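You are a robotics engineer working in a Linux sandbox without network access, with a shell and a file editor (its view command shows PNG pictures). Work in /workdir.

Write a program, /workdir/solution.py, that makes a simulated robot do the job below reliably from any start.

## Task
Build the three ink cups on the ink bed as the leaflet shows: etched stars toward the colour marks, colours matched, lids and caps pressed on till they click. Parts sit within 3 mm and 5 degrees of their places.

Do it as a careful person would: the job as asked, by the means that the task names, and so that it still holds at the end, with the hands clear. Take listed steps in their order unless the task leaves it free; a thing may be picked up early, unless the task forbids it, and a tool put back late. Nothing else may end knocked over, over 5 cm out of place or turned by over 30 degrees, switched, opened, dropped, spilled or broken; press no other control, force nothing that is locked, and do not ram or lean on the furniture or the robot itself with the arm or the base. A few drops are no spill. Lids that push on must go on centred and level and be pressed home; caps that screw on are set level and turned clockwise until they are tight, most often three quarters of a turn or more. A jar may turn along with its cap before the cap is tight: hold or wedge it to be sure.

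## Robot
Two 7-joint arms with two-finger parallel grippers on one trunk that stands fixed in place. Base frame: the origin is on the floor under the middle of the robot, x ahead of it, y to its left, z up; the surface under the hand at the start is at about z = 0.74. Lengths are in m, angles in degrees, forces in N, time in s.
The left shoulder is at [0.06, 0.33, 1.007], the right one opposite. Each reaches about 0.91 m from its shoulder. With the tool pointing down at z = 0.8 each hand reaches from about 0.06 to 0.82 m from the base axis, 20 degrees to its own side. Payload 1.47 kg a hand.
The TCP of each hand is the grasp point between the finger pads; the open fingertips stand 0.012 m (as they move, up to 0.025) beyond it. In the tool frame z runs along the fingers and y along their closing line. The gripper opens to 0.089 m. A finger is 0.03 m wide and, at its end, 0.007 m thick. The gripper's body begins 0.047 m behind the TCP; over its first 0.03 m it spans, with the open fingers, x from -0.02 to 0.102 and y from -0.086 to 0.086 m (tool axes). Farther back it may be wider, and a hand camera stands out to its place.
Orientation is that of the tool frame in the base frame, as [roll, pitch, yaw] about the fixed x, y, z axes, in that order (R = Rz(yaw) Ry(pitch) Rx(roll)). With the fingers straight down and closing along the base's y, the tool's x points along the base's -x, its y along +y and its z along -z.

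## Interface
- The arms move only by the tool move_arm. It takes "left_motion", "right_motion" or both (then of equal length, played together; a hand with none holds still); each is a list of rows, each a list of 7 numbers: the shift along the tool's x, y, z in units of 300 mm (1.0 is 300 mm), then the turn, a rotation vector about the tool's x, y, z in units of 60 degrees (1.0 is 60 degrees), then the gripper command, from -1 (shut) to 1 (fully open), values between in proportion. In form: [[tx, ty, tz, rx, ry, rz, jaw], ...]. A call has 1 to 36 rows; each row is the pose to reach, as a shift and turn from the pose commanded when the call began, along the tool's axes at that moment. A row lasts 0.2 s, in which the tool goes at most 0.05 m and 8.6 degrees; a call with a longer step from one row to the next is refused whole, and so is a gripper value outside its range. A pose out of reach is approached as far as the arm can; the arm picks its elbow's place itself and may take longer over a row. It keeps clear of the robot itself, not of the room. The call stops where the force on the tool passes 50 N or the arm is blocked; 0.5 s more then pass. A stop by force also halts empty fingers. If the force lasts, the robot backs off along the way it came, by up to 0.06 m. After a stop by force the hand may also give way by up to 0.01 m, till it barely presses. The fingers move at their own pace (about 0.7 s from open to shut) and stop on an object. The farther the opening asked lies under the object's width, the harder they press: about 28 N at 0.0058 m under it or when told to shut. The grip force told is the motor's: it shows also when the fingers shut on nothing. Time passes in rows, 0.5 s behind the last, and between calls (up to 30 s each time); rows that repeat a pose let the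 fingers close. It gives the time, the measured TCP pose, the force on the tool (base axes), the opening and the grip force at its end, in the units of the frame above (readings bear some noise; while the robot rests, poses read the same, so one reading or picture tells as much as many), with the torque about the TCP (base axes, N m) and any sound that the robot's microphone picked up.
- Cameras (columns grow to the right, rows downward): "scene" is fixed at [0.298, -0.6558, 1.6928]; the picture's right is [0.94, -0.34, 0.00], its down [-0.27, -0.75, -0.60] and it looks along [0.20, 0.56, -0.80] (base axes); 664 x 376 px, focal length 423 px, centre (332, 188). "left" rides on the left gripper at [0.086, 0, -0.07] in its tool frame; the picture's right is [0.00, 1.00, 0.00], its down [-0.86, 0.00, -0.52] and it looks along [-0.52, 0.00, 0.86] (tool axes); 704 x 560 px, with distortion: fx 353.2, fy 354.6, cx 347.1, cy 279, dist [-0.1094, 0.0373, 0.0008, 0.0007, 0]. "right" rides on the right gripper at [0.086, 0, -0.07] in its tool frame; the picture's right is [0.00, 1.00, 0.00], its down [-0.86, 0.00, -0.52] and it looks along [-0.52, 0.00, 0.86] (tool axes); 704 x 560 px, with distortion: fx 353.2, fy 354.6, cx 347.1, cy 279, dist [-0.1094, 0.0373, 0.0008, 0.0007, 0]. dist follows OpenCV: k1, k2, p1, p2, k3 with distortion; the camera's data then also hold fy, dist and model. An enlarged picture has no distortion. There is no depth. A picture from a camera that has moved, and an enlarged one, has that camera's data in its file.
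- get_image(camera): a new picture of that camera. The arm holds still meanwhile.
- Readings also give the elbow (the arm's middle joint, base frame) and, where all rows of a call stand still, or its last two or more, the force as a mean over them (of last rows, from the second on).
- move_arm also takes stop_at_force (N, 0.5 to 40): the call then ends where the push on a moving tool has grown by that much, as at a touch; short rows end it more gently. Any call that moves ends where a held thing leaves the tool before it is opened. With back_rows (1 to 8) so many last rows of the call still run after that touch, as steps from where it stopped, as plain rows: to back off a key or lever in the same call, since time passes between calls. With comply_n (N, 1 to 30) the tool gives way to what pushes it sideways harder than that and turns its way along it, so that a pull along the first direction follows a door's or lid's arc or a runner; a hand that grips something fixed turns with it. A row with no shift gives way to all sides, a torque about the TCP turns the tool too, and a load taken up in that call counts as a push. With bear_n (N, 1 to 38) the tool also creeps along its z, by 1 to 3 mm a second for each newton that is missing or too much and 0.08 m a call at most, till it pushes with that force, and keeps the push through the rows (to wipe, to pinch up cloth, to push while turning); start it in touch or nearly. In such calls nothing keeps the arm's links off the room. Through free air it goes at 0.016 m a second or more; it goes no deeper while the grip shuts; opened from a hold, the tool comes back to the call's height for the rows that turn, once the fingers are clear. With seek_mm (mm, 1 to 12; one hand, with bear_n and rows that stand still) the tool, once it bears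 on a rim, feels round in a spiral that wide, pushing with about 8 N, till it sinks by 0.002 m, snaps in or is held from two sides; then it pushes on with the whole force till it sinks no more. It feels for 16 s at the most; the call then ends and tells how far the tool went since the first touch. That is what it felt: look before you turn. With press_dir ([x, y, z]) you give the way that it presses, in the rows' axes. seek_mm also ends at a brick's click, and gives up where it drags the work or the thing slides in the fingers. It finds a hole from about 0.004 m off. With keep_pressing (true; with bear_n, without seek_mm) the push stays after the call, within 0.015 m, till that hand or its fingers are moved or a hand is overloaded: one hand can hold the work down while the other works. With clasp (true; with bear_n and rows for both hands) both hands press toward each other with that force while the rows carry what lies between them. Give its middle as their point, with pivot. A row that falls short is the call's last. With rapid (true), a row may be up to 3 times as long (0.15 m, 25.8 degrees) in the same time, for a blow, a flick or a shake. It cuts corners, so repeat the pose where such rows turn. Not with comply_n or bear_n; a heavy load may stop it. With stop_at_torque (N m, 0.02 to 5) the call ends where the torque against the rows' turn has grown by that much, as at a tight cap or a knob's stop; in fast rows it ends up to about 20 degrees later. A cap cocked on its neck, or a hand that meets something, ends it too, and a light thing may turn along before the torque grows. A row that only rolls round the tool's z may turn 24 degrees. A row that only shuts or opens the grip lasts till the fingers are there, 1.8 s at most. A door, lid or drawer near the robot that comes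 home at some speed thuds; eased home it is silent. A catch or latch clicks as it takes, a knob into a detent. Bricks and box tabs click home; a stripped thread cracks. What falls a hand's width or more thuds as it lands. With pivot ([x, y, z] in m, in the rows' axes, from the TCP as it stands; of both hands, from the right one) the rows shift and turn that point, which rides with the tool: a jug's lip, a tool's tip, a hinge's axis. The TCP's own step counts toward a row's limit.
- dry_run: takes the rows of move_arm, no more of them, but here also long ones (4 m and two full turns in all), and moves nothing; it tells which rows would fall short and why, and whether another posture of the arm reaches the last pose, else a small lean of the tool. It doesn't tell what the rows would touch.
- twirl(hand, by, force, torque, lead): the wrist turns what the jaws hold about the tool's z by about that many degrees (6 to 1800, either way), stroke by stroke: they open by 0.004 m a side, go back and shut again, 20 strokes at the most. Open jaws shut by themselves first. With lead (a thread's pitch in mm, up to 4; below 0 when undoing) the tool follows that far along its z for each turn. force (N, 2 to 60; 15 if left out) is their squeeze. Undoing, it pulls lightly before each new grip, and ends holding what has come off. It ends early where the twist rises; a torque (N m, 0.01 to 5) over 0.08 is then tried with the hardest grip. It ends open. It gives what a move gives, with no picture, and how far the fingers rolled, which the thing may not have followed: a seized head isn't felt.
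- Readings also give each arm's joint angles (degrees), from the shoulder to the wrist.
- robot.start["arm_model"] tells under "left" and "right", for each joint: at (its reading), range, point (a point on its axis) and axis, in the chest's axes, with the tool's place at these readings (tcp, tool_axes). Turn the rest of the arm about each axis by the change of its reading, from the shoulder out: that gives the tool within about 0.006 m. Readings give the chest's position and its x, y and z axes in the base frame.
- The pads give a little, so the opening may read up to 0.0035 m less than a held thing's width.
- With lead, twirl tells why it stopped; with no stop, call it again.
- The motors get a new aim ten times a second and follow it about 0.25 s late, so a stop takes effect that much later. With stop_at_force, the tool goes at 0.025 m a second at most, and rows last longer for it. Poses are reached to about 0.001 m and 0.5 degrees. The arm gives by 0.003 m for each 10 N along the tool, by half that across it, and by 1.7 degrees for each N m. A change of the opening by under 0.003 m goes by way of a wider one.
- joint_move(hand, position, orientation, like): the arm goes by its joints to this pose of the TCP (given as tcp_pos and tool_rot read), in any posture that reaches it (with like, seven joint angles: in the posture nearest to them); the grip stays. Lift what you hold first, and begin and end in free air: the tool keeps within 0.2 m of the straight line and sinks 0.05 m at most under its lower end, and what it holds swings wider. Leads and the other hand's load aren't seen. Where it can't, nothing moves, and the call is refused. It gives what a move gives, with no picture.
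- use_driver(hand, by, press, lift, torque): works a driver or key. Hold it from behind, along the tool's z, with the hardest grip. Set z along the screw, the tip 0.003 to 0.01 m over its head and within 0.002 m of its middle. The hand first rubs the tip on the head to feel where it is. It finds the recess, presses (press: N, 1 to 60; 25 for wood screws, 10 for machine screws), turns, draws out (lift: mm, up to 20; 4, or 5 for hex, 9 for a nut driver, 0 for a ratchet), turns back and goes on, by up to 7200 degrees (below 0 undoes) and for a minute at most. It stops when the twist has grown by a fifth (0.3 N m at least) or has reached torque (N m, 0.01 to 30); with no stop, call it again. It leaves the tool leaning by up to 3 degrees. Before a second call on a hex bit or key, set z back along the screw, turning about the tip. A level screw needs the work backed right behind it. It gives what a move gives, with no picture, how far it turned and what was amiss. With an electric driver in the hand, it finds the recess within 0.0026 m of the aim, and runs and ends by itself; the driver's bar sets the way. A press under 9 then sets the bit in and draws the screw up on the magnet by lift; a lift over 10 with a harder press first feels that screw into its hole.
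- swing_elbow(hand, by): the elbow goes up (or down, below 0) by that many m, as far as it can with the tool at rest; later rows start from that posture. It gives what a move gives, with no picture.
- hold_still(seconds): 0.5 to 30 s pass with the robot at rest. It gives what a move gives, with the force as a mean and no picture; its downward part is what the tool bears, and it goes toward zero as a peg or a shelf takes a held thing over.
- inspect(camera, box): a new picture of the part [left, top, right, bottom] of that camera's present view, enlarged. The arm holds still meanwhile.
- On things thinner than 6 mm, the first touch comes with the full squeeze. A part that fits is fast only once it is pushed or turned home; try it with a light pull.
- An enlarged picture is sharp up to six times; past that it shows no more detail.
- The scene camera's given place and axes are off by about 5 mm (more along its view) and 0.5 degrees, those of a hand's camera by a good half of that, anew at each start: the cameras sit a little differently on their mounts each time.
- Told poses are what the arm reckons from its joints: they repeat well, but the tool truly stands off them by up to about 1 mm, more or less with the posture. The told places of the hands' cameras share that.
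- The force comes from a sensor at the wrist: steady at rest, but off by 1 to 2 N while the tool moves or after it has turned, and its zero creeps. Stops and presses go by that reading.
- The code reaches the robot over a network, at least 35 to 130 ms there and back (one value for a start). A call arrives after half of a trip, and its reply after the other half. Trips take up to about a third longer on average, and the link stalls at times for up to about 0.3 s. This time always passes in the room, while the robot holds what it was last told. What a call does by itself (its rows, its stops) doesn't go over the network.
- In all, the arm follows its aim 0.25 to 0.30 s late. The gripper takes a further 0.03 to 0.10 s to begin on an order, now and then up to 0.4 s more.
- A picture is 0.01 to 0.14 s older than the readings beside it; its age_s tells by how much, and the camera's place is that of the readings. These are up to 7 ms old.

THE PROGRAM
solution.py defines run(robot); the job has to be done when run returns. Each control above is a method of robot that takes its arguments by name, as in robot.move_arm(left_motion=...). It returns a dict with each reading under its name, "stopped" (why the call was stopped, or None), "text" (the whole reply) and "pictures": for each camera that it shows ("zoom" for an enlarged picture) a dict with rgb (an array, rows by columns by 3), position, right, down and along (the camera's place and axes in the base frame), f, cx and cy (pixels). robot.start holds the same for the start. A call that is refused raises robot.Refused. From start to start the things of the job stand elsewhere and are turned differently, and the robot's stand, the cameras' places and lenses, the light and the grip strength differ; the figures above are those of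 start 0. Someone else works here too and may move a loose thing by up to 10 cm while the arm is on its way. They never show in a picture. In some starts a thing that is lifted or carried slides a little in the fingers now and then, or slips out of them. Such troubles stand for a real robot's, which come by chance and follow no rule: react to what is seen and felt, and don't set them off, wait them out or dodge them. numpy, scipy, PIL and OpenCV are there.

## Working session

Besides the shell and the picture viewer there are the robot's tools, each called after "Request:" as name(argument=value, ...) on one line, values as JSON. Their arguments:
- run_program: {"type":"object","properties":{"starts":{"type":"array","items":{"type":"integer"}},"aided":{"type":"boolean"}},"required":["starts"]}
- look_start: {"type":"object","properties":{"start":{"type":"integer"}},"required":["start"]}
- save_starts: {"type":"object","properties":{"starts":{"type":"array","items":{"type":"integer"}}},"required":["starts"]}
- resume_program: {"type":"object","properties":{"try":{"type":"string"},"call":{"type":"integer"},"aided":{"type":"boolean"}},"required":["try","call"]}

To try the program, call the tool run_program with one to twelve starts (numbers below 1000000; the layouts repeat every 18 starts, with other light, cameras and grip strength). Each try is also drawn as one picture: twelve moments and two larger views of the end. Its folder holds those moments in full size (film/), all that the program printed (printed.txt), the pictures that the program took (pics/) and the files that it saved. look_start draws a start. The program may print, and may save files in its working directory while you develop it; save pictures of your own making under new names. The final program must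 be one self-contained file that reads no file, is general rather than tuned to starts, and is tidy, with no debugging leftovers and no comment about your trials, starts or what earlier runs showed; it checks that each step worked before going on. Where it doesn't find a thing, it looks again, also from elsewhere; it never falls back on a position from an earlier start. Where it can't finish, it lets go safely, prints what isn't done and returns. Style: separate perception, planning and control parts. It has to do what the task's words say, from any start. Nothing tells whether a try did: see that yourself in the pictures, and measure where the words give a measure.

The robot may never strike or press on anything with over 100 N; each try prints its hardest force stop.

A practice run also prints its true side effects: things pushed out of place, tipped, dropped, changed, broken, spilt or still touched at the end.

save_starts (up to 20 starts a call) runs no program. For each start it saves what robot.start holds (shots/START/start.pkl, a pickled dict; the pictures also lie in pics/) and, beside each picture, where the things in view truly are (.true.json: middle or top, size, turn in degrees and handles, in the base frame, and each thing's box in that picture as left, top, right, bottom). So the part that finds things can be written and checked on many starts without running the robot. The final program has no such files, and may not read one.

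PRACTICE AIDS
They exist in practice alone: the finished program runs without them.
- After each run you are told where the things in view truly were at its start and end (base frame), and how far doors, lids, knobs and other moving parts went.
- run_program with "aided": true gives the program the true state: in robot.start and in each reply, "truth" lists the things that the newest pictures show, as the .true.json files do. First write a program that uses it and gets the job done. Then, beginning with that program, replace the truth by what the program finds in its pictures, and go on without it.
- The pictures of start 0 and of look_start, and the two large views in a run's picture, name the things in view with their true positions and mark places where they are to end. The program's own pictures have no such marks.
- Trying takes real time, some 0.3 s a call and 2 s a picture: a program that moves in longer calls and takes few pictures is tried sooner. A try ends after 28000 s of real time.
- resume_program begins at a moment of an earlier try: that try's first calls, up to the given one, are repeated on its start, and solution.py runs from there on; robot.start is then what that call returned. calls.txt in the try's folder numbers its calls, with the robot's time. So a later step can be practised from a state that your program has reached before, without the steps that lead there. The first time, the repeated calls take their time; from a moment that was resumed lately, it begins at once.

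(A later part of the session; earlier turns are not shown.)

```bash
cd /workdir; wc -l src/*.py dev/hooks.py; cat src/a_models.py
```

```text
   407 src/a_models.py
   668 src/b_perception.py
   411 src/c_planning.py
   462 src/d_control.py
    70 dev/hooks.py
  2018 total
"""Builds the three ink cups on the ink bed, in the order of the leaflet.

The file has four parts: models of the things and of the hand, perception,
planning and control. Lengths are in mm and angles in degrees throughout.
A thing's pose is a 4 x 4 matrix. A hand's pose is a "stance":
[x, y, z, azimuth, lean, roll], where the azimuth is the side on which the
hand's camera stands and a positive lean tips the fingers toward that side.
"""
from copy import copy
from dataclasses import dataclass, replace
from functools import cached_property, lru_cache
from itertools import product

import cv2
import numpy as np
from scipy.spatial.transform import Rotation

# ============================================================================
# Geometry
# ============================================================================

UP = np.array([0.0, 0.0, 1.0])


def pose_of(place=(0, 0, 0), axes=np.eye(3)):
    pose = np.eye(4)
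    pose[:3, :3], pose[:3, 3] = axes, place
    return pose


def turned(vector):
    """The rotation matrix of a rotation vector."""
    return Rotation.from_rotvec(vector, degrees=True).as_matrix()


def upright(x, y, z, yaw=0.0):
    return pose_of((x, y, z), turned(yaw * UP))


def inverse(pose):
    return pose_of(-pose[:3, 3] @ pose[:3, :3], pose[:3, :3].T)


def carried(pose, points):
    return np.asarray(points, float) @ pose[:3, :3].T + pose[:3, 3]


def nudge(twist, frame):
    """The motion by a shift and a turn that are given in a frame's axes."""
    return frame @ pose_of(twist[:3], turned(twist[3:])) @ inverse(frame)


def twist_of(pose):
    return np.r_[pose[:3, 3], Rotation.from_matrix(pose[:3, :3]).as_rotvec(degrees=True)]


def bearing(vector):
    return float(np.degrees(np.arctan2(vector[1], vector[0])))


def yaw_of(pose):
    return bearing(pose[:3, 0])


def slant_of(pose):
    return float(np.degrees(np.arccos(np.clip(pose[2, 2], -1, 1))))


def wrapped(angle):
    return (angle + 180) % 360 - 180


def gap(a, b):
    """The level distance between two poses."""
    return float(np.linalg.norm(a[:2, 3] - b[:2, 3]))


def attitude(azimuth, lean=0.0, roll=0.0):
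    turn = Rotation.from_euler('ZXY', [azimuth, roll, -lean], degrees=True)
    return turn.as_matrix() * [1, -1, -1]


def tool_pose(stance):
    return pose_of(stance[:3], attitude(*stance[3:]))


def stance_of(pose, near_azimuth):
    turn = Rotation.from_matrix(pose[:3, :3] * [1, -1, -1])
    azimuth, roll, pitch = turn.as_euler('ZXY', degrees=True)
    return np.r_[pose[:3, 3], near_azimuth + wrapped(azimuth - near_azimuth), -pitch, roll]


def shifted(stance, shift):
    return stance + np.r_[shift, 0, 0, 0]


# ============================================================================
# Models of the things and of the hand
# ============================================================================

def outside_by(excess):
    """Signed distance from how far points exceed each of a solid's bounds."""
    return np.linalg.norm(np.maximum(excess, 0), axis=-1) + np.minimum(excess.max(-1), 0)


class Block:
    def __init__(self, x, y, z):
        self.low, self.high = np.array([x, y, z], float).T

    def distance(self, points):
        return outside_by(np.maximum(self.low - points, points - self.high))

    def corners(self):
        return np.array(list(product(*zip(self.low, self.high))))


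class Tube:
    def __init__(self, inner, outer, z, at=(0, 0)):
        self.inner, self.outer, self.z, self.at = inner or -outer, outer, z, at

    def distance(self, points):
        r = np.hypot(points[..., 0] - self.at[0], points[..., 1] - self.at[1])
        z = points[..., 2]
        return outside_by(np.stack([np.maximum(self.inner - r, r - self.outer),
                                    np.maximum(self.z[0] - z, z - self.z[1])], -1))

    def corners(self):
        return np.vstack([circle(self.outer, z, self.at, 16)[:, :3] for z in self.z])


class Tent:
    """A card that stands folded like a roof, with its front foot along y."""

    def __init__(self, width, length, rise):
        self.half, self.sin, self.cos = width / 2, np.sin(np.radians(rise)), np.cos(np.radians(rise))
        self.ridge, self.height = length * self.cos, length * self.sin

    def distance(self, points):
        x, y, z = np.moveaxis(points, -1, 0)
        slope = z * self.cos + (np.abs(x - self.ridge) - self.ridge) * self.sin
        return np.maximum.reduce([slope, np.abs(y) - self.half, z - self.height])

    def corners(self):
        section = (0, 0), (self.ridge, self.height), (2 * self.ridge, 0)
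        return np.array([(x, y, z) for x, z in section for y in (-self.half, self.half)])


def circle(radius, z, at=(0, 0), count=None):
    """Samples of a level circle, as rows of a point and its tangent."""
    angle = np.linspace(0, 2 * np.pi, count or max(12, int(radius * 1.8)), endpoint=False)
    cos, sin, zero = np.cos(angle), np.sin(angle), 0 * angle
    return np.c_[at[0] + radius * cos, at[1] + radius * sin, zero + z, -sin, cos, zero]


def line(start, end, spacing=4.0):
    start, end = np.array(start, float), np.array(end, float)
    length = np.linalg.norm(end - start)
    count = max(1, int(length / spacing))
    share = (np.arange(count)[:, None] + 0.5) / count
    return np.c_[start + (end - start) * share, np.tile((end - start) / length, (count, 1))]


def polygon(corners, z, spacing=4.0):
    return np.vstack([line((*a, z), (*b, z), spacing)
                      for a, b in zip(corners, np.roll(corners, -1, 0))])


def rectangle(x, y, z, spacing=4.0):
    return polygon([(x[0], y[0]), (x[1], y[0]), (x[1], y[1]), (x[0], y[1])], z, spacing)


@dataclass(eq=False)
class Shape:
    """What a kind of thing looks like; its origin is under its middle."""
    name: str
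    solids: list
    outline: np.ndarray        # level edges that stand out from above
    details: np.ndarray        # its other edges
    skin: np.ndarray           # points that show its colour
    walls: tuple = ()          # round walls as (radius, from z, to z)
    is_round: bool = True

    def __post_init__(self):
        self.edges = np.vstack([self.outline, self.details])
        self.corners = np.vstack([solid.corners() for solid in self.solids])
        self.height = self.corners[:, 2].max()
        self.radius = np.linalg.norm(self.corners[:, :2], axis=1).max()
        self.level = float(np.median(self.outline[:, 2]))

    @cached_property
    def surface(self):
        """Points all over the outside."""
        ticks = [np.linspace(low, high, int((high - low) / 5) + 2)
                 for low, high in zip(self.corners.min(0), self.corners.max(0))]
        points = np.array(list(product(*ticks)))
        return np.vstack([self.corners, self.edges[:, :3], points[np.abs(self.distance(points) + 0.9) < 1]])

    def resting(self, axes):
        """The pose in which it has these axes and touches the plane z = 0, with its middle over the origin."""
        middle = self.height / 2 * axes[:, 2]
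        return pose_of((-middle[0], -middle[1], -(self.corners @ axes[2]).min()), axes)

    def distance(self, points):
        return np.minimum.reduce([solid.distance(points) for solid in self.solids])

    def edges_from(self, eye):
        """The edges, with the round walls' flanks as seen from a point."""
        flanks = []
        for (radius, low, high), side in product(self.walls, (-1, 1)):
            if np.hypot(*eye[:2]) > radius + 8:
                angle = np.arctan2(eye[1], eye[0]) + side * np.arccos(radius / np.hypot(*eye[:2]))
                foot = radius * np.cos(angle), radius * np.sin(angle)
                flanks.append(line((*foot, low), (*foot, high), 3.0))
        return np.vstack([self.edges] + flanks)


def turned_shape(name, solids, outline, details, skin, walls):
    def circles(rims):
        return np.vstack([circle(*rim) for rim in rims])
    return Shape(name, solids, circles(outline), circles(details), circles(skin)[:, :3], walls)


TABLE_HEIGHT = 740.0
PITCH = 88.0
STATIONS = (PITCH, 0.0, -PITCH)
BED_HEIGHT = 16.0
CUP_X = 20.0
PINS = ((36.0, 142.0), (36.0, -142.0))
RIB_X, RIB_WIDTH = 33.6, 4.8
STAR_X = -33.0


def mark_points(station):
    return np.array([(x, station + y, 0) for x in (-69, -66, -63) for y in range(-18, 19, 6)], float)


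def bed_shape():
    outline = [rectangle((-77.4, 65.4), (-157.3, 157.3), -0.6, 9.0)]
    solids = [Block((-77.4, 65.4), (-157.3, 157.3), (-BED_HEIGHT, -0.3)),
              Block((-18, 6), (-180, 180), (-BED_HEIGHT, -8))]
    for pin in PINS:
        solids += [Tube(0, 9, (0, 11), pin), Tube(0, 3, (0, 25), pin)]
    fences = []
    for y in STATIONS:
        outline.append(rectangle((-73.1, -59.0), (y - 24, y + 24), 0.0))
        for end in (-1, 1):
            solids.append(Block(sorted((end * 31, end * 53.3)), (y - 31.3, y + 31.3), (-1, 3.5)))
            fences += [line((end * x, y - 27, 4.1), (end * x, y + 27, 4.1), 6.0) for x in (50.8, 53.3)]
            fences += [line((end * 32, y + side, 4.1), (end * 49, y + side, 4.1))
                       for side in (-31.3, -28.7, 28.7, 31.3)]
    skin = np.vstack([mark_points(y) for y in STATIONS])
    return Shape('bed', solids, np.vstack(outline), np.vstack(fences), skin, is_round=False)


def plate_shape():
    angle = np.radians(np.arange(10) * 36)
    reach = np.where(np.arange(10) % 2, 5.45, 13.7)
    star = polygon(np.c_[STAR_X + reach * np.cos(angle), reach * np.sin(angle)], 10.3, 2.5)
    size = (-50, 50), (-28, 28)
    skin = np.array([(x, y, 10) for x in range(-12, 45, 8) for y in range(-20, 21, 10)], float)
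    return Shape('plate', [Block(*size, (0, 10))], rectangle((-49.5, 49.5), (-27.65, 27.65), 9.8),
                 np.vstack([star, rectangle(*size, 0.4)]), skin, is_round=False)


def frame_shape():
    rib = RIB_X - RIB_WIDTH / 2, RIB_X + RIB_WIDTH / 2
    outline = [circle(25.75, 2.2, (-2.7, y)) for y in STATIONS] + [rectangle((-35.8, 35.9), (-154, 154), 2.2, 8.0)]
    details = [circle(3.6, 2, (13.3, y)) for _, y in PINS] + [rectangle(rib, (-154, 154), 20, 8.0)]
    solids = [Block((-36, 36), (-154, 154), (0, 2)), Block(rib, (-154, 154), (0, 20))]
    skin = np.array([(x, y, 2) for x in range(-24, 25, 8) for y in (-125, -44, 44, 125)], float)
    return Shape('frame', solids, np.vstack(outline), np.vstack(details), skin, is_round=False)


def leaflet_shape():
    tent = Tent(421, 300, 60)

    def on_card(y, along):
        return along * tent.cos, y, 1.5 + along * tent.sin
    foot = line(on_card(-tent.half, 0), on_card(tent.half, 0), 6.0)
    sides = [line(on_card(y, 0), on_card(y, 200)) for y in (-tent.half, tent.half)]
    skin = np.array([on_card(y, 2.5) for y in range(-200, 201, 10)])
    return Shape('leaflet', [tent], foot, np.vstack(sides), skin, is_round=False)


BED, PLATE, FRAME, LEAFLET = bed_shape(), plate_shape(), frame_shape(), leaflet_shape()
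RING = turned_shape(
    'ring', [Tube(20.8, 24.9, (0, 12)), Tube(21.6, 24.0, (0, 13))],
    outline=[(25.05, 12.2), (20.9, 12.2)], details=[(25.05, 0.5), (20.9, 0.5)],
    skin=[(22.8, 13)], walls=[(24.9, 1, 12)])
BARREL = turned_shape(
    'barrel', [Tube(16.85, 20.4, (0, 7)), Tube(16.85, 24.9, (6.5, 37)),
               Tube(21.2, 24.9, (7, 42)), Tube(21.6, 23.9, (7, 43))],
    outline=[(24.9, 42), (21.4, 43)], details=[(16.85, 37), (16.85, 0), (20.3, 0.4), (24.9, 7)],
    skin=[(22.8, 43), (19, 37)], walls=[(24.9, 8, 41)])
CORE = turned_shape(
    'core', [Tube(0, 13, (0, 15)), Tube(0, 7, (0, 36)), Tube(0, 20.45, (35, 38)), Tube(0, 6, (36, 54))],
    outline=[(20.35, 38)], details=[(20.3, 35.1), (5.8, 53.3), (12.85, 14.5), (12.85, 0.5)],
    skin=[(11, 38), (16, 38)], walls=[(13, 1, 14), (6, 39, 53), (7, 16, 34)])
LID = turned_shape(
    'lid', [Tube(25.3, 28.4, (0, 20.6)), Tube(22, 28.4, (6, 20.6)),
            Tube(3.9, 25.9, (20, 23.1)), Tube(3.9, 6, (20, 30))],
    outline=[(28.4, 20.8)],
    details=[(28.4, 0.3), (25.3, 0.1), (21.9, 5.9), (21.8, 19.8), (3.8, 19.9), (26.1, 23.4), (3.8, 30.1), (5.8, 29.9)],
    skin=[(13, 23.1), (21, 23.1)], walls=[(28.4, 1, 20)])
CAP = turned_shape(
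    'cap', [Tube(0, 9, (0, 13.5)), Tube(0, 7.7, (0, 15))],
    outline=[(8.9, 13.9, (0, 0), 28)], details=[(8.9, 0.1, (0, 0), 28), (6.6, 0, (0, 0), 20)],
    skin=[(3, 15), (6, 15)], walls=[(9, 1, 13)])

STOCK = {PLATE: 3, FRAME: 1, RING: 3, BARREL: 3, CORE: 3, LID: 3, CAP: 3, LEAFLET: 1}
COLOURED = (BARREL, LID)
CLICKING = (LID, CAP)
REST_TILTS = {PLATE: (0, 180), FRAME: (0,), RING: (0, 90), BARREL: (0, 90, 180),
              CORE: (0, 78, 180), LID: (0, 90, 161, 180), CAP: (0, 90, 180)}
GRIP_WIDTHS = {PLATE: 56, FRAME: RIB_WIDTH, RING: 50, BARREL: 50, CORE: 12, LID: 57, CAP: 18}


@dataclass(eq=False)
class Thing:
    shape: Shape
    pose: np.ndarray
    colour: str = None
    score: float = 1.0
    built: bool = False
    lost: bool = False
    clicked: bool = False

    @property
    def middle(self):
        return carried(self.pose, self.shape.height / 2 * UP)

    @property
    def corners(self):
        return carried(self.pose, self.shape.corners)

    def distance(self, points):
        return self.shape.distance(carried(inverse(self.pose), points))

    def plan_distance(self, points):
        """How far points lie outside this thing as seen from above."""
        local = carried(inverse(self.pose), points * [1, 1, 0] + self.pose[2, 3] * UP)
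        if self.shape.is_round:
            return np.linalg.norm(local[..., :2], axis=-1) - self.shape.radius
        return self.shape.distance(local * [1, 1, 0] + (self.shape.corners[:, 2].min() + 1) * UP)

    def covers(self, other):
        return self.plan_distance(other.pose[:3, 3]) < 0

    def __str__(self):
        return f'{self.colour} {self.shape.name}' if self.shape in COLOURED else self.shape.name


class Table:
    """The table top: its height and its convex outline, given anticlockwise."""

    def __init__(self, z, outline):
        along = np.roll(outline, -1, 0) - outline
        self.z, self.outline = z, outline
        self.inward = along[:, ::-1] * [-1, 1] / np.linalg.norm(along, axis=1, keepdims=True)
        self.levels = (self.inward * outline).sum(1)

    def margin(self, points):
        """How far points lie inside the outline."""
        return (points[..., :2] @ self.inward.T - self.levels).min(-1)


FULL_OPENING = 88.8
FINGER_HALF_WIDTH = 15.0
CAMERA_PLACE = np.array([86.0, 0.0, -70.0])
CAMERA_ALONG = np.array([-0.517, 0.0, 0.856])


def fingertip(opening):
    """How far the fingertips stand beyond the TCP; they swing on 55 mm links."""
    return np.sqrt(55 ** 2 - ((opening - 18) / 2) ** 2) - 30


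def finger_pieces(opening):
    """Corners of the convex pieces of both fingers, in the tool's frame."""
    pad, tip = opening / 2, fingertip(opening)
    elbow_y, elbow_z = np.interp(opening, (0, 22, 58, 89), (53, 63, 77, 87)), -38 - opening ** 2 / 290
    sections = [
        (FINGER_HALF_WIDTH, [(pad, tip), (pad + 7, tip), (pad + 7, tip - 8), (pad, tip - 8)]),
        (FINGER_HALF_WIDTH, [(pad, tip - 7.5), (pad + 14, tip - 7.5), (pad + 14, tip - 42), (pad, tip - 42)]),
        (12, [(pad, tip - 36), (pad + 24, tip - 36), (pad + 26, tip - 56), (pad, tip - 56)]),
        (9, [(pad + 20, tip - 42), (elbow_y, elbow_z), (elbow_y, elbow_z - 12), (12, -62), (pad, tip - 50)])]
    return [np.array([(x, side * y, z) for x in (-half, half) for y, z in section])
            for half, section in sections for side in (-1, 1)]


def fingertip_shape():
    """The edges of the open fingers that stand out against the table in the hand's own camera."""
    rounding = 0.4
    pad, tip, half = FULL_OPENING / 2 + rounding, fingertip(FULL_OPENING) - rounding, FINGER_HALF_WIDTH - rounding
    strokes = [((-12, pad, tip), (10, pad, tip)), ((-half, pad, tip - 3), (-half, pad, tip - 30)),
               ((half, pad + 1.2, tip), (half, pad + 5, tip))]
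    edges = np.vstack([line(*np.multiply(stroke, (1, side, 1)), 0.8) for stroke in strokes for side in (-1, 1)])
    return Shape('fingertips', [PALM], edges, edges[:0], edges[:0, :3], is_round=False)


PALM = Block((-23, 23), (-52, 52), (-62, -45))
FINGERTIPS = fingertip_shape()
HAND_BODY = [Block((-23, 23), (-52, 52), (-95, -45)), Block((-38, 38), (-52, 52), (-250, -95)),
             Block((-58, -33), (-20, 20), (-120, -75)), Block((74, 112), (-16, 16), (-100, -60)),
             Block((30, 80), (-8, 8), (-140, -100))]

PARKED_HAND = turned_shape('hand', [Tube(0, 130, (-50, 300))], [(130, 0)], [(130, 0)], [(0, 0)], [])
```

```bash
cd /workdir; sed -n 1,330p src/b_perception.py
```

```text
# ============================================================================
# Perception
# ============================================================================

CLEAR = 0.38    # the share of its edges that must show for a thing to count as seen


@lru_cache(maxsize=4)
def undistortion(lens, size, margin):
    f, fy, cx, cy, *dist = lens
    real = np.array([[f, 0, cx], [0, fy, cy], [0, 0, 1]])
    ideal = np.array([[f, 0, cx + margin], [0, f, cy + margin], [0, 0, 1]])
    return cv2.initUndistortRectifyMap(real, np.array(dist), None, ideal,
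                                       (size[1] + 2 * margin, size[0] + 2 * margin), cv2.CV_32FC1)


def camera_pose(picture):
    axes = np.array([picture['right'], picture['down'], picture['along']], float).T
    return pose_of(1000 * np.array(picture['position']), Rotation.from_matrix(axes).as_matrix())


def edge_field(image):
    """Edge directions as doubled angles, with lengths near 1 at clear edges."""
    dx, dy = cv2.Sobel(image, -1, 1, 0, scale=1 / 8), cv2.Sobel(image, -1, 0, 1, scale=1 / 8)
    total = np.ones((1, 3), np.float32)
    xx, yy, xy = (cv2.transform(term, total) for term in (dx * dx, dy * dy, dx * dy))
    weight = xx + yy + (2.0 + 0.008 * cv2.transform(image, total)) ** 2
    return np.dstack([(xx - yy) / weight, 2 * xy / weight])


def doubled(normals):
    return np.c_[normals[:, 0] ** 2 - normals[:, 1] ** 2, 2 * normals[:, 0] * normals[:, 1]]


def sampled(image, pixels, interpolation=cv2.INTER_LINEAR):
    pixels = pixels.astype(np.float32)
    return cv2.remap(image, pixels[..., 0], pixels[..., 1], interpolation)


class Eye:
    """What is known about one hand's camera."""

    def __init__(self, mount):
        self.told_mount = mount         # its pose in the tool's frame, as the robot tells it
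        self.mount = mount              # and as it was found to be
        self.offset = np.zeros(3)       # how far the hand stands off its told places, in the base frame
        self.shift = np.zeros(3)        # and further in its own frame
        self.tint = np.zeros(2)         # the chroma that the table has in it
        self.brightness = 100.0         # and the table's brightness

    def adjust(self, pictures):
        """Finds its place on the hand and its colour cast from pictures of the table, taken with open fingers."""
        steady = Sight(dict(pictures[0], rgb=np.median([picture['rgb'] for picture in pictures], 0)), self)
        fingers = Thing(FINGERTIPS, steady.tool)
        traces = [Trace(steady, fingers)]
        right, down, along = steady.camera[:3, :3].T
        slide(fingers, traces, np.vstack([grid(7, 0.55, right, down) + along * depth for depth in range(-14, 15)]))
        refine(fingers, traces, steady.tool, (3, 3, 3, 0.001, 0.001, 0.001), (0.6, 0.4, 0.3))
        if fingers.score > 0.5:
            self.mount = inverse(fingers.pose) @ steady.camera
        table = np.median(steady.image[steady.clear > 0], 0)
        self.tint, self.brightness = chroma_of(table), table.mean()


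class Sight:
    """One picture of a hand's camera, freed of distortion and, at a given opening, of the fingers."""

    def __init__(self, picture, eye, opening=None):
        self.eye, self.told_tool = eye, camera_pose(picture) @ inverse(eye.told_mount)
        self.f, self.centre = float(picture['f']), np.array([picture['cx'], picture['cy']]) - 0.5
        image = np.asarray(picture['rgb'], np.float32)
        self.clear = np.ones(image.shape[:2], np.uint8)
        if picture.get('dist') is not None:
            margin = 24
            maps = undistortion((self.f, picture['fy'], *self.centre, *picture['dist']), image.shape[:2], margin)
            image = cv2.remap(image, *maps, cv2.INTER_CUBIC)
            self.clear = cv2.remap(self.clear, *maps, cv2.INTER_NEAREST)
            self.centre = self.centre + margin
        self.image = cv2.GaussianBlur(np.maximum(image, 0), (0, 0), 0.7)
        for piece in [] if opening is None else finger_pieces(opening) + [PALM.corners()]:
            cv2.fillConvexPoly(self.clear, self.hull(carried(self.tool, piece)), 0)
        self.clear = cv2.erode(self.clear, np.ones((9, 9), np.uint8), borderValue=0)
        self.field = edge_field(self.image) * self.clear[..., None]

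    @property
    def tool(self):
        return pose_of(self.eye.offset) @ self.told_tool @ pose_of(self.eye.shift)

    @property
    def camera(self):
        return self.tool @ self.eye.mount

    def project(self, points):
        """The points' pixels, and how many mm a pixel spans at each."""
        local = carried(inverse(self.camera), points)
        depth = np.maximum(local[..., 2:], 1.0)
        return self.centre + self.f * local[..., :2] / depth, depth[..., 0] / self.f

    def hull(self, points):
        return cv2.convexHull(np.clip(self.project(points)[0], -2e4, 2e4).astype(np.int32))

    def shows(self, points, others=()):
        """Which points lie in the picture, hidden neither by the hand nor by these things."""
        seen = sampled(self.clear, self.project(points)[0][None], cv2.INTER_NEAREST)[0] > 0
        seen[seen] = self.is_open_to(points[seen], others)
        return seen

    def is_open_to(self, points, others):
        """Which points none of these things hides from the camera."""
        seen = np.ones(len(points), bool)
        rays = self.camera[:3, 3] - points
        rays /= np.linalg.norm(rays, axis=1, keepdims=True)
        for other in others:
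            size = np.hypot(other.shape.radius, other.shape.height / 2)
            near = np.flatnonzero(seen & (np.linalg.norm(np.cross(other.middle - points, rays), axis=1) < size))
            gone = np.full(len(near), 0.8)
            for stride in np.linspace(0.8, 1.8, 30):
                if not len(near):
                    break
                distance = other.distance(points[near] + rays[near] * gone[:, None])
                seen[near] = distance > -0.15
                going = seen[near] & (gone < 400)
                near, gone = near[going], (gone + distance + stride)[going]
        return seen

    def chroma(self, points):
        """Median chroma, against the table's, and brightness at the points."""
        rgb = np.median(sampled(self.image, self.project(points)[0][None])[0], 0)
        return chroma_of(rgb) - self.eye.tint, rgb.mean()

    def from_above(self, z, corner, size, cell):
        """The picture laid on a level plane: columns run along x, rows along y."""
        plane = np.array([[cell, 0, corner[0]], [0, cell, corner[1]], [0, 0, z], [0, 0, 1]])
        lens = np.array([[self.f, 0, self.centre[0]], [0, self.f, self.centre[1]], [0, 0, 1]])
        warp = lens @ inverse(self.camera)[:3] @ plane
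        image = cv2.warpPerspective(self.image, warp, size, flags=cv2.INTER_LINEAR | cv2.WARP_INVERSE_MAP)
        clear = cv2.warpPerspective(self.clear, warp, size, flags=cv2.INTER_NEAREST | cv2.WARP_INVERSE_MAP)
        ahead = warp[2, 0] * np.arange(size[0]) + warp[2, 1] * np.arange(size[1])[:, None] + warp[2, 2] > 20
        return image, clear * ahead


def chroma_of(rgb):
    logs = np.log(np.asarray(rgb) + 8.0)
    return logs[..., ::2] - logs[..., 1:2]


HUES = {'red': (1.0, -0.03), 'yellow': (0.3, -0.95), 'blue': (-0.48, 0.88)}


def colour_name(chroma):
    name = max(HUES, key=lambda hue: chroma @ HUES[hue])
    return name if chroma @ HUES[name] > (0.2 if name == 'blue' else 0.45) else None


class Trace:
    """The edges of a thing that one picture should show."""

    def __init__(self, sight, thing, others=()):
        self.sight = sight
        edges = thing.shape.edges_from(carried(inverse(thing.pose), sight.camera[:3, 3]))
        points, hiding = carried(thing.pose, edges[:, :3]), [other for other in others if other is not thing]
        self.edges, self.share = edges[:0], 0.0
        if sight.shows(points).any():
            facing = sight.is_open_to(points, [thing])
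            seen = sight.shows(points[facing], hiding)
            self.edges, self.share = edges[facing][seen], seen.mean()

    def rebase(self, pose):
        """Takes the edges into the frame in which the thing has this pose."""
        self.edges = np.c_[carried(pose, self.edges[:, :3]), self.edges[:, 3:] @ pose[:3, :3].T]
        return self

    def lay(self, pose):
        """The edges' points, pixels, normals in the picture and mm per pixel."""
        points = carried(pose, self.edges[:, :3])
        pixels, scale = self.sight.project(points)
        along = self.sight.project(points + 0.1 * self.edges[:, 3:] @ pose[:3, :3].T)[0] - pixels
        along /= np.linalg.norm(along, axis=1, keepdims=True) + 1e-9
        return points, pixels, along[:, ::-1] * [-1, 1], scale

    def overlap(self, pose, shifts):
        """For each shift of the thing, how well the picture's edges lie on its own."""
        points, _, normals, _ = self.lay(pose)
        camera = self.sight.camera
        points, shifts = carried(inverse(camera), points).astype(np.float32), shifts @ camera[:3, :3]
        x, y, depth = (points[:, k] + shifts[:, k, None].astype(np.float32) for k in range(3))
        scale, (column, row) = self.sight.f / np.maximum(depth, 1), self.sight.centre.tolist()
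        found = cv2.remap(self.sight.field, column + x * scale, row + y * scale, cv2.INTER_LINEAR)
        return found.reshape(len(shifts), -1) @ doubled(normals).ravel().astype(np.float32)

    def match(self, pose, reach):
        """For each edge point the nearest clear edge: its offset in mm, and its strength."""
        points, pixels, normals, scale = self.lay(pose)
        spread = np.maximum(reach / scale, 0.9)[:, None]
        offsets = np.arange(-np.ceil(2 * spread.max()) - 1, np.ceil(2 * spread.max()) + 1.1, 0.5)
        across = pixels[:, None] + normals[:, None] * offsets[:, None]
        along = (normals[:, ::-1] * [1, -1])[:, None]
        profile = sum(sampled(self.sight.image, across + k * along, cv2.INTER_CUBIC) for k in (-1.5, 0, 1.5)) / 3
        slope = np.linalg.norm(profile[:, 2:] - profile[:, :-2], axis=2)
        before, peak, after = slope[:, :-2], slope[:, 1:-1], slope[:, 2:]
        offsets = offsets[2:-2] + 0.25 * (before - after) / np.minimum(before - 2 * peak + after, -1e-6)
        aligned = np.einsum('nsk,nk->ns', sampled(self.sight.field, across[:, 2:-2]), doubled(normals))
        strength = np.maximum(aligned, 0) * ((peak >= before) & (peak > after))
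        best = np.arange(len(points)), (strength * np.sqrt(peak) * np.exp(-0.5 * (offsets / spread) ** 2)).argmax(1)
        offset = np.where(strength[best] > 0, offsets[best], 0)
        return points, normals, offset * scale, strength[best] / (1 + (offset / spread[:, 0]) ** 4)

    def evidence(self, pose, frame, reach):
        """Normal equations for the twist, in a frame, that lays the edges on the picture's."""
        points, normals, offset, weight = self.match(pose, reach)
        camera = self.sight.camera
        local = carried(inverse(camera), points)
        pull = np.c_[normals, -(normals * local[:, :2]).sum(1) / local[:, 2]] @ camera[:3, :3].T @ frame[:3, :3]
        rows = np.c_[pull, np.radians(np.cross(carried(inverse(frame), points), pull))]
        return rows.T @ (rows * weight[:, None]), rows.T @ (offset * weight), weight.sum()


def traces_of(thing, sights, others=(), share=0.24):
    """The thing's traces in those pictures that should show such a share of its edges."""
    traces = [Trace(sight, thing, others) for sight in sights]
    return [trace for trace in traces if trace.share >= share]


def slide(thing, traces, shifts, turns=(np.eye(4),), reluctance=2.0):
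    """Moves a thing by that one of the turns and shifts which suits the pictures best; small ones win ties."""
    scores = np.array([sum(trace.overlap(turn @ thing.pose, shifts) for trace in traces) for turn in turns])
    lengths = np.linalg.norm(shifts, axis=1)
    angles = np.linalg.norm([twist_of(turn)[3:] for turn in turns], axis=1, keepdims=True)
    scores -= reluctance * (lengths / lengths.max() + angles / max(angles.max(), 1))
    turn, shift = np.unravel_index(scores.argmax(), scores.shape)
    thing.pose = pose_of(shifts[shift]) @ turns[turn] @ thing.pose


def refine(thing, traces, frame, freedom, reaches=(1.5, 1.0, 0.6, 0.4, 0.4)):
    """Fits a thing's pose to the pictures; freedom is its spread of shift and turn in the frame."""
    start, twist, stiffness = thing.pose, np.zeros(6), np.diag(1 / np.square(freedom))
    for reach in reaches:
        weights, pull, support = map(sum, zip(*(trace.evidence(thing.pose, frame, reach) for trace in traces)))
        twist = twist + np.linalg.solve(weights + stiffness, pull - stiffness @ twist)
        thing.pose = nudge(twist, frame) @ start
    thing.score = support / sum(len(trace.edges) for trace in traces)


def grid(span, step, first=(1, 0, 0), second=(0, 1, 0)):
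    steps = np.arange(-int(span / step), int(span / step) + 1) * step
    return np.array([a * np.asarray(first) + b * np.asarray(second) for a in steps for b in steps])


def locate(thing, sights, others=(), span=5.0, swing=4.0, share=0.24, rise=0.01):
    """Fits an upright thing near its present pose; tells whether it was in view at all."""
    traces = traces_of(thing, sights, others, share)
    if not traces:
        return False
    frame = pose_of(thing.pose[:3, 3])
    yaws = [0] if thing.shape.is_round else np.linspace(-swing, swing, 2 * int(swing * thing.shape.radius / 120) + 3)
    slide(thing, traces, grid(span, max(1.0, span / 10)), [nudge(np.r_[0, 0, 0, 0, 0, yaw], frame) for yaw in yaws])
    refine(thing, traces, frame, (10, 10, rise, 0.001, 0.001, 0.001 if thing.shape.is_round else 10))
    return True


def settle(thing, sights, others=(), tilts=()):
    """Fits a thing's height and tilt too, trying these tilts first; tells whether it was in view at all."""
    traces = traces_of(thing, sights, others)
    frame = thing.pose @ pose_of(thing.shape.level * UP)
    if traces and tilts:
        axes = circle(1, 0, count=12)[:, :3]
        turns = [nudge(np.r_[0, 0, 0, tilt * axis], frame) for tilt in tilts for axis in axes] + [np.eye(4)]
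        slide(thing, traces, np.vstack([grid(2.6, 1.3) + z * UP for z in np.arange(-4.5, 5, 1.5)]), turns)
        return settle(thing, sights, others)
    if traces:
        refine(thing, traces, frame, (5, 5, 3, 5, 5, 0.001 if thing.shape.is_round else 5))
    return bool(traces)


def skin_tone(thing, sights, points=None):
    """A thing's chroma and its brightness against the picture's, or None where it is not in view."""
    if points is None:
        points = thing.shape.skin if slant_of(thing.pose) < 20 else thing.shape.surface
    points, tones = carried(thing.pose, points), []
    for sight in sights:
        seen = sight.shows(points)
        if seen.mean() > 0.4:
            chroma, brightness = sight.chroma(points[seen])
            tones.append(np.r_[chroma, brightness / sight.eye.brightness])
    return np.median(tones, 0) if tones else None


def looks_right(thing, sights):
    """Whether a thing's colour suits its kind; notes that colour."""
    tone = skin_tone(thing, sights)
    if tone is None or thing.shape is BED:
        return tone is not None
    thing.colour = colour_name(tone[:2])
    darkest, brightest = {CAP: (0, 1.0), RING: (1.15, 9), LEAFLET: (1.15, 9)}.get(thing.shape, (0, 9))
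    return (thing.colour is not None) == (thing.shape in COLOURED) and darkest < tone[2] < brightest


def mark_colours(bed, sights):
    tones = [skin_tone(bed, sights, mark_points(station)) for station in STATIONS]
    return [None if tone is None else colour_name(tone[:2]) for tone in tones]


class Mosaic:
    """Pictures laid together on level planes; columns run along x, rows along y."""
    VIEW = 420

    def __init__(self, sights, cell):
        places = np.array([sight.camera[:2, 3] for sight in sights])
        self.sights, self.cell, self.corner = sights, cell, places.min(0) - self.VIEW
        self.size = ((np.ptp(places, axis=0) + 2 * self.VIEW) / cell // 6 * 6).astype(int)

    def mean(self, z, feature, depth):
        """The mean over the pictures of what feature(image, eye) gives on the plane at z."""
        total = np.zeros((*self.size[::-1], depth), np.float32)
        count = np.zeros((*self.size[::-1], 1), np.float32)
        for sight in self.sights:
            low, high = (np.clip((sight.camera[:2, 3] + way - self.corner) / self.cell, 0, self.size).astype(int)
                         for way in (-self.VIEW, self.VIEW))
            image, clear = sight.from_above(z, self.corner + low * self.cell, tuple(high - low), self.cell)
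            window = np.s_[low[1]:high[1], low[0]:high[0]]
            total[window] += feature(image, sight.eye) * clear[..., None]
            count[window] += clear[..., None]
        return total / np.maximum(count, 1)


def table_coloured(image, eye):
    brightness = image.mean(2, keepdims=True) / eye.brightness
    tinge = np.linalg.norm(chroma_of(image) - eye.tint, axis=2, keepdims=True)
```

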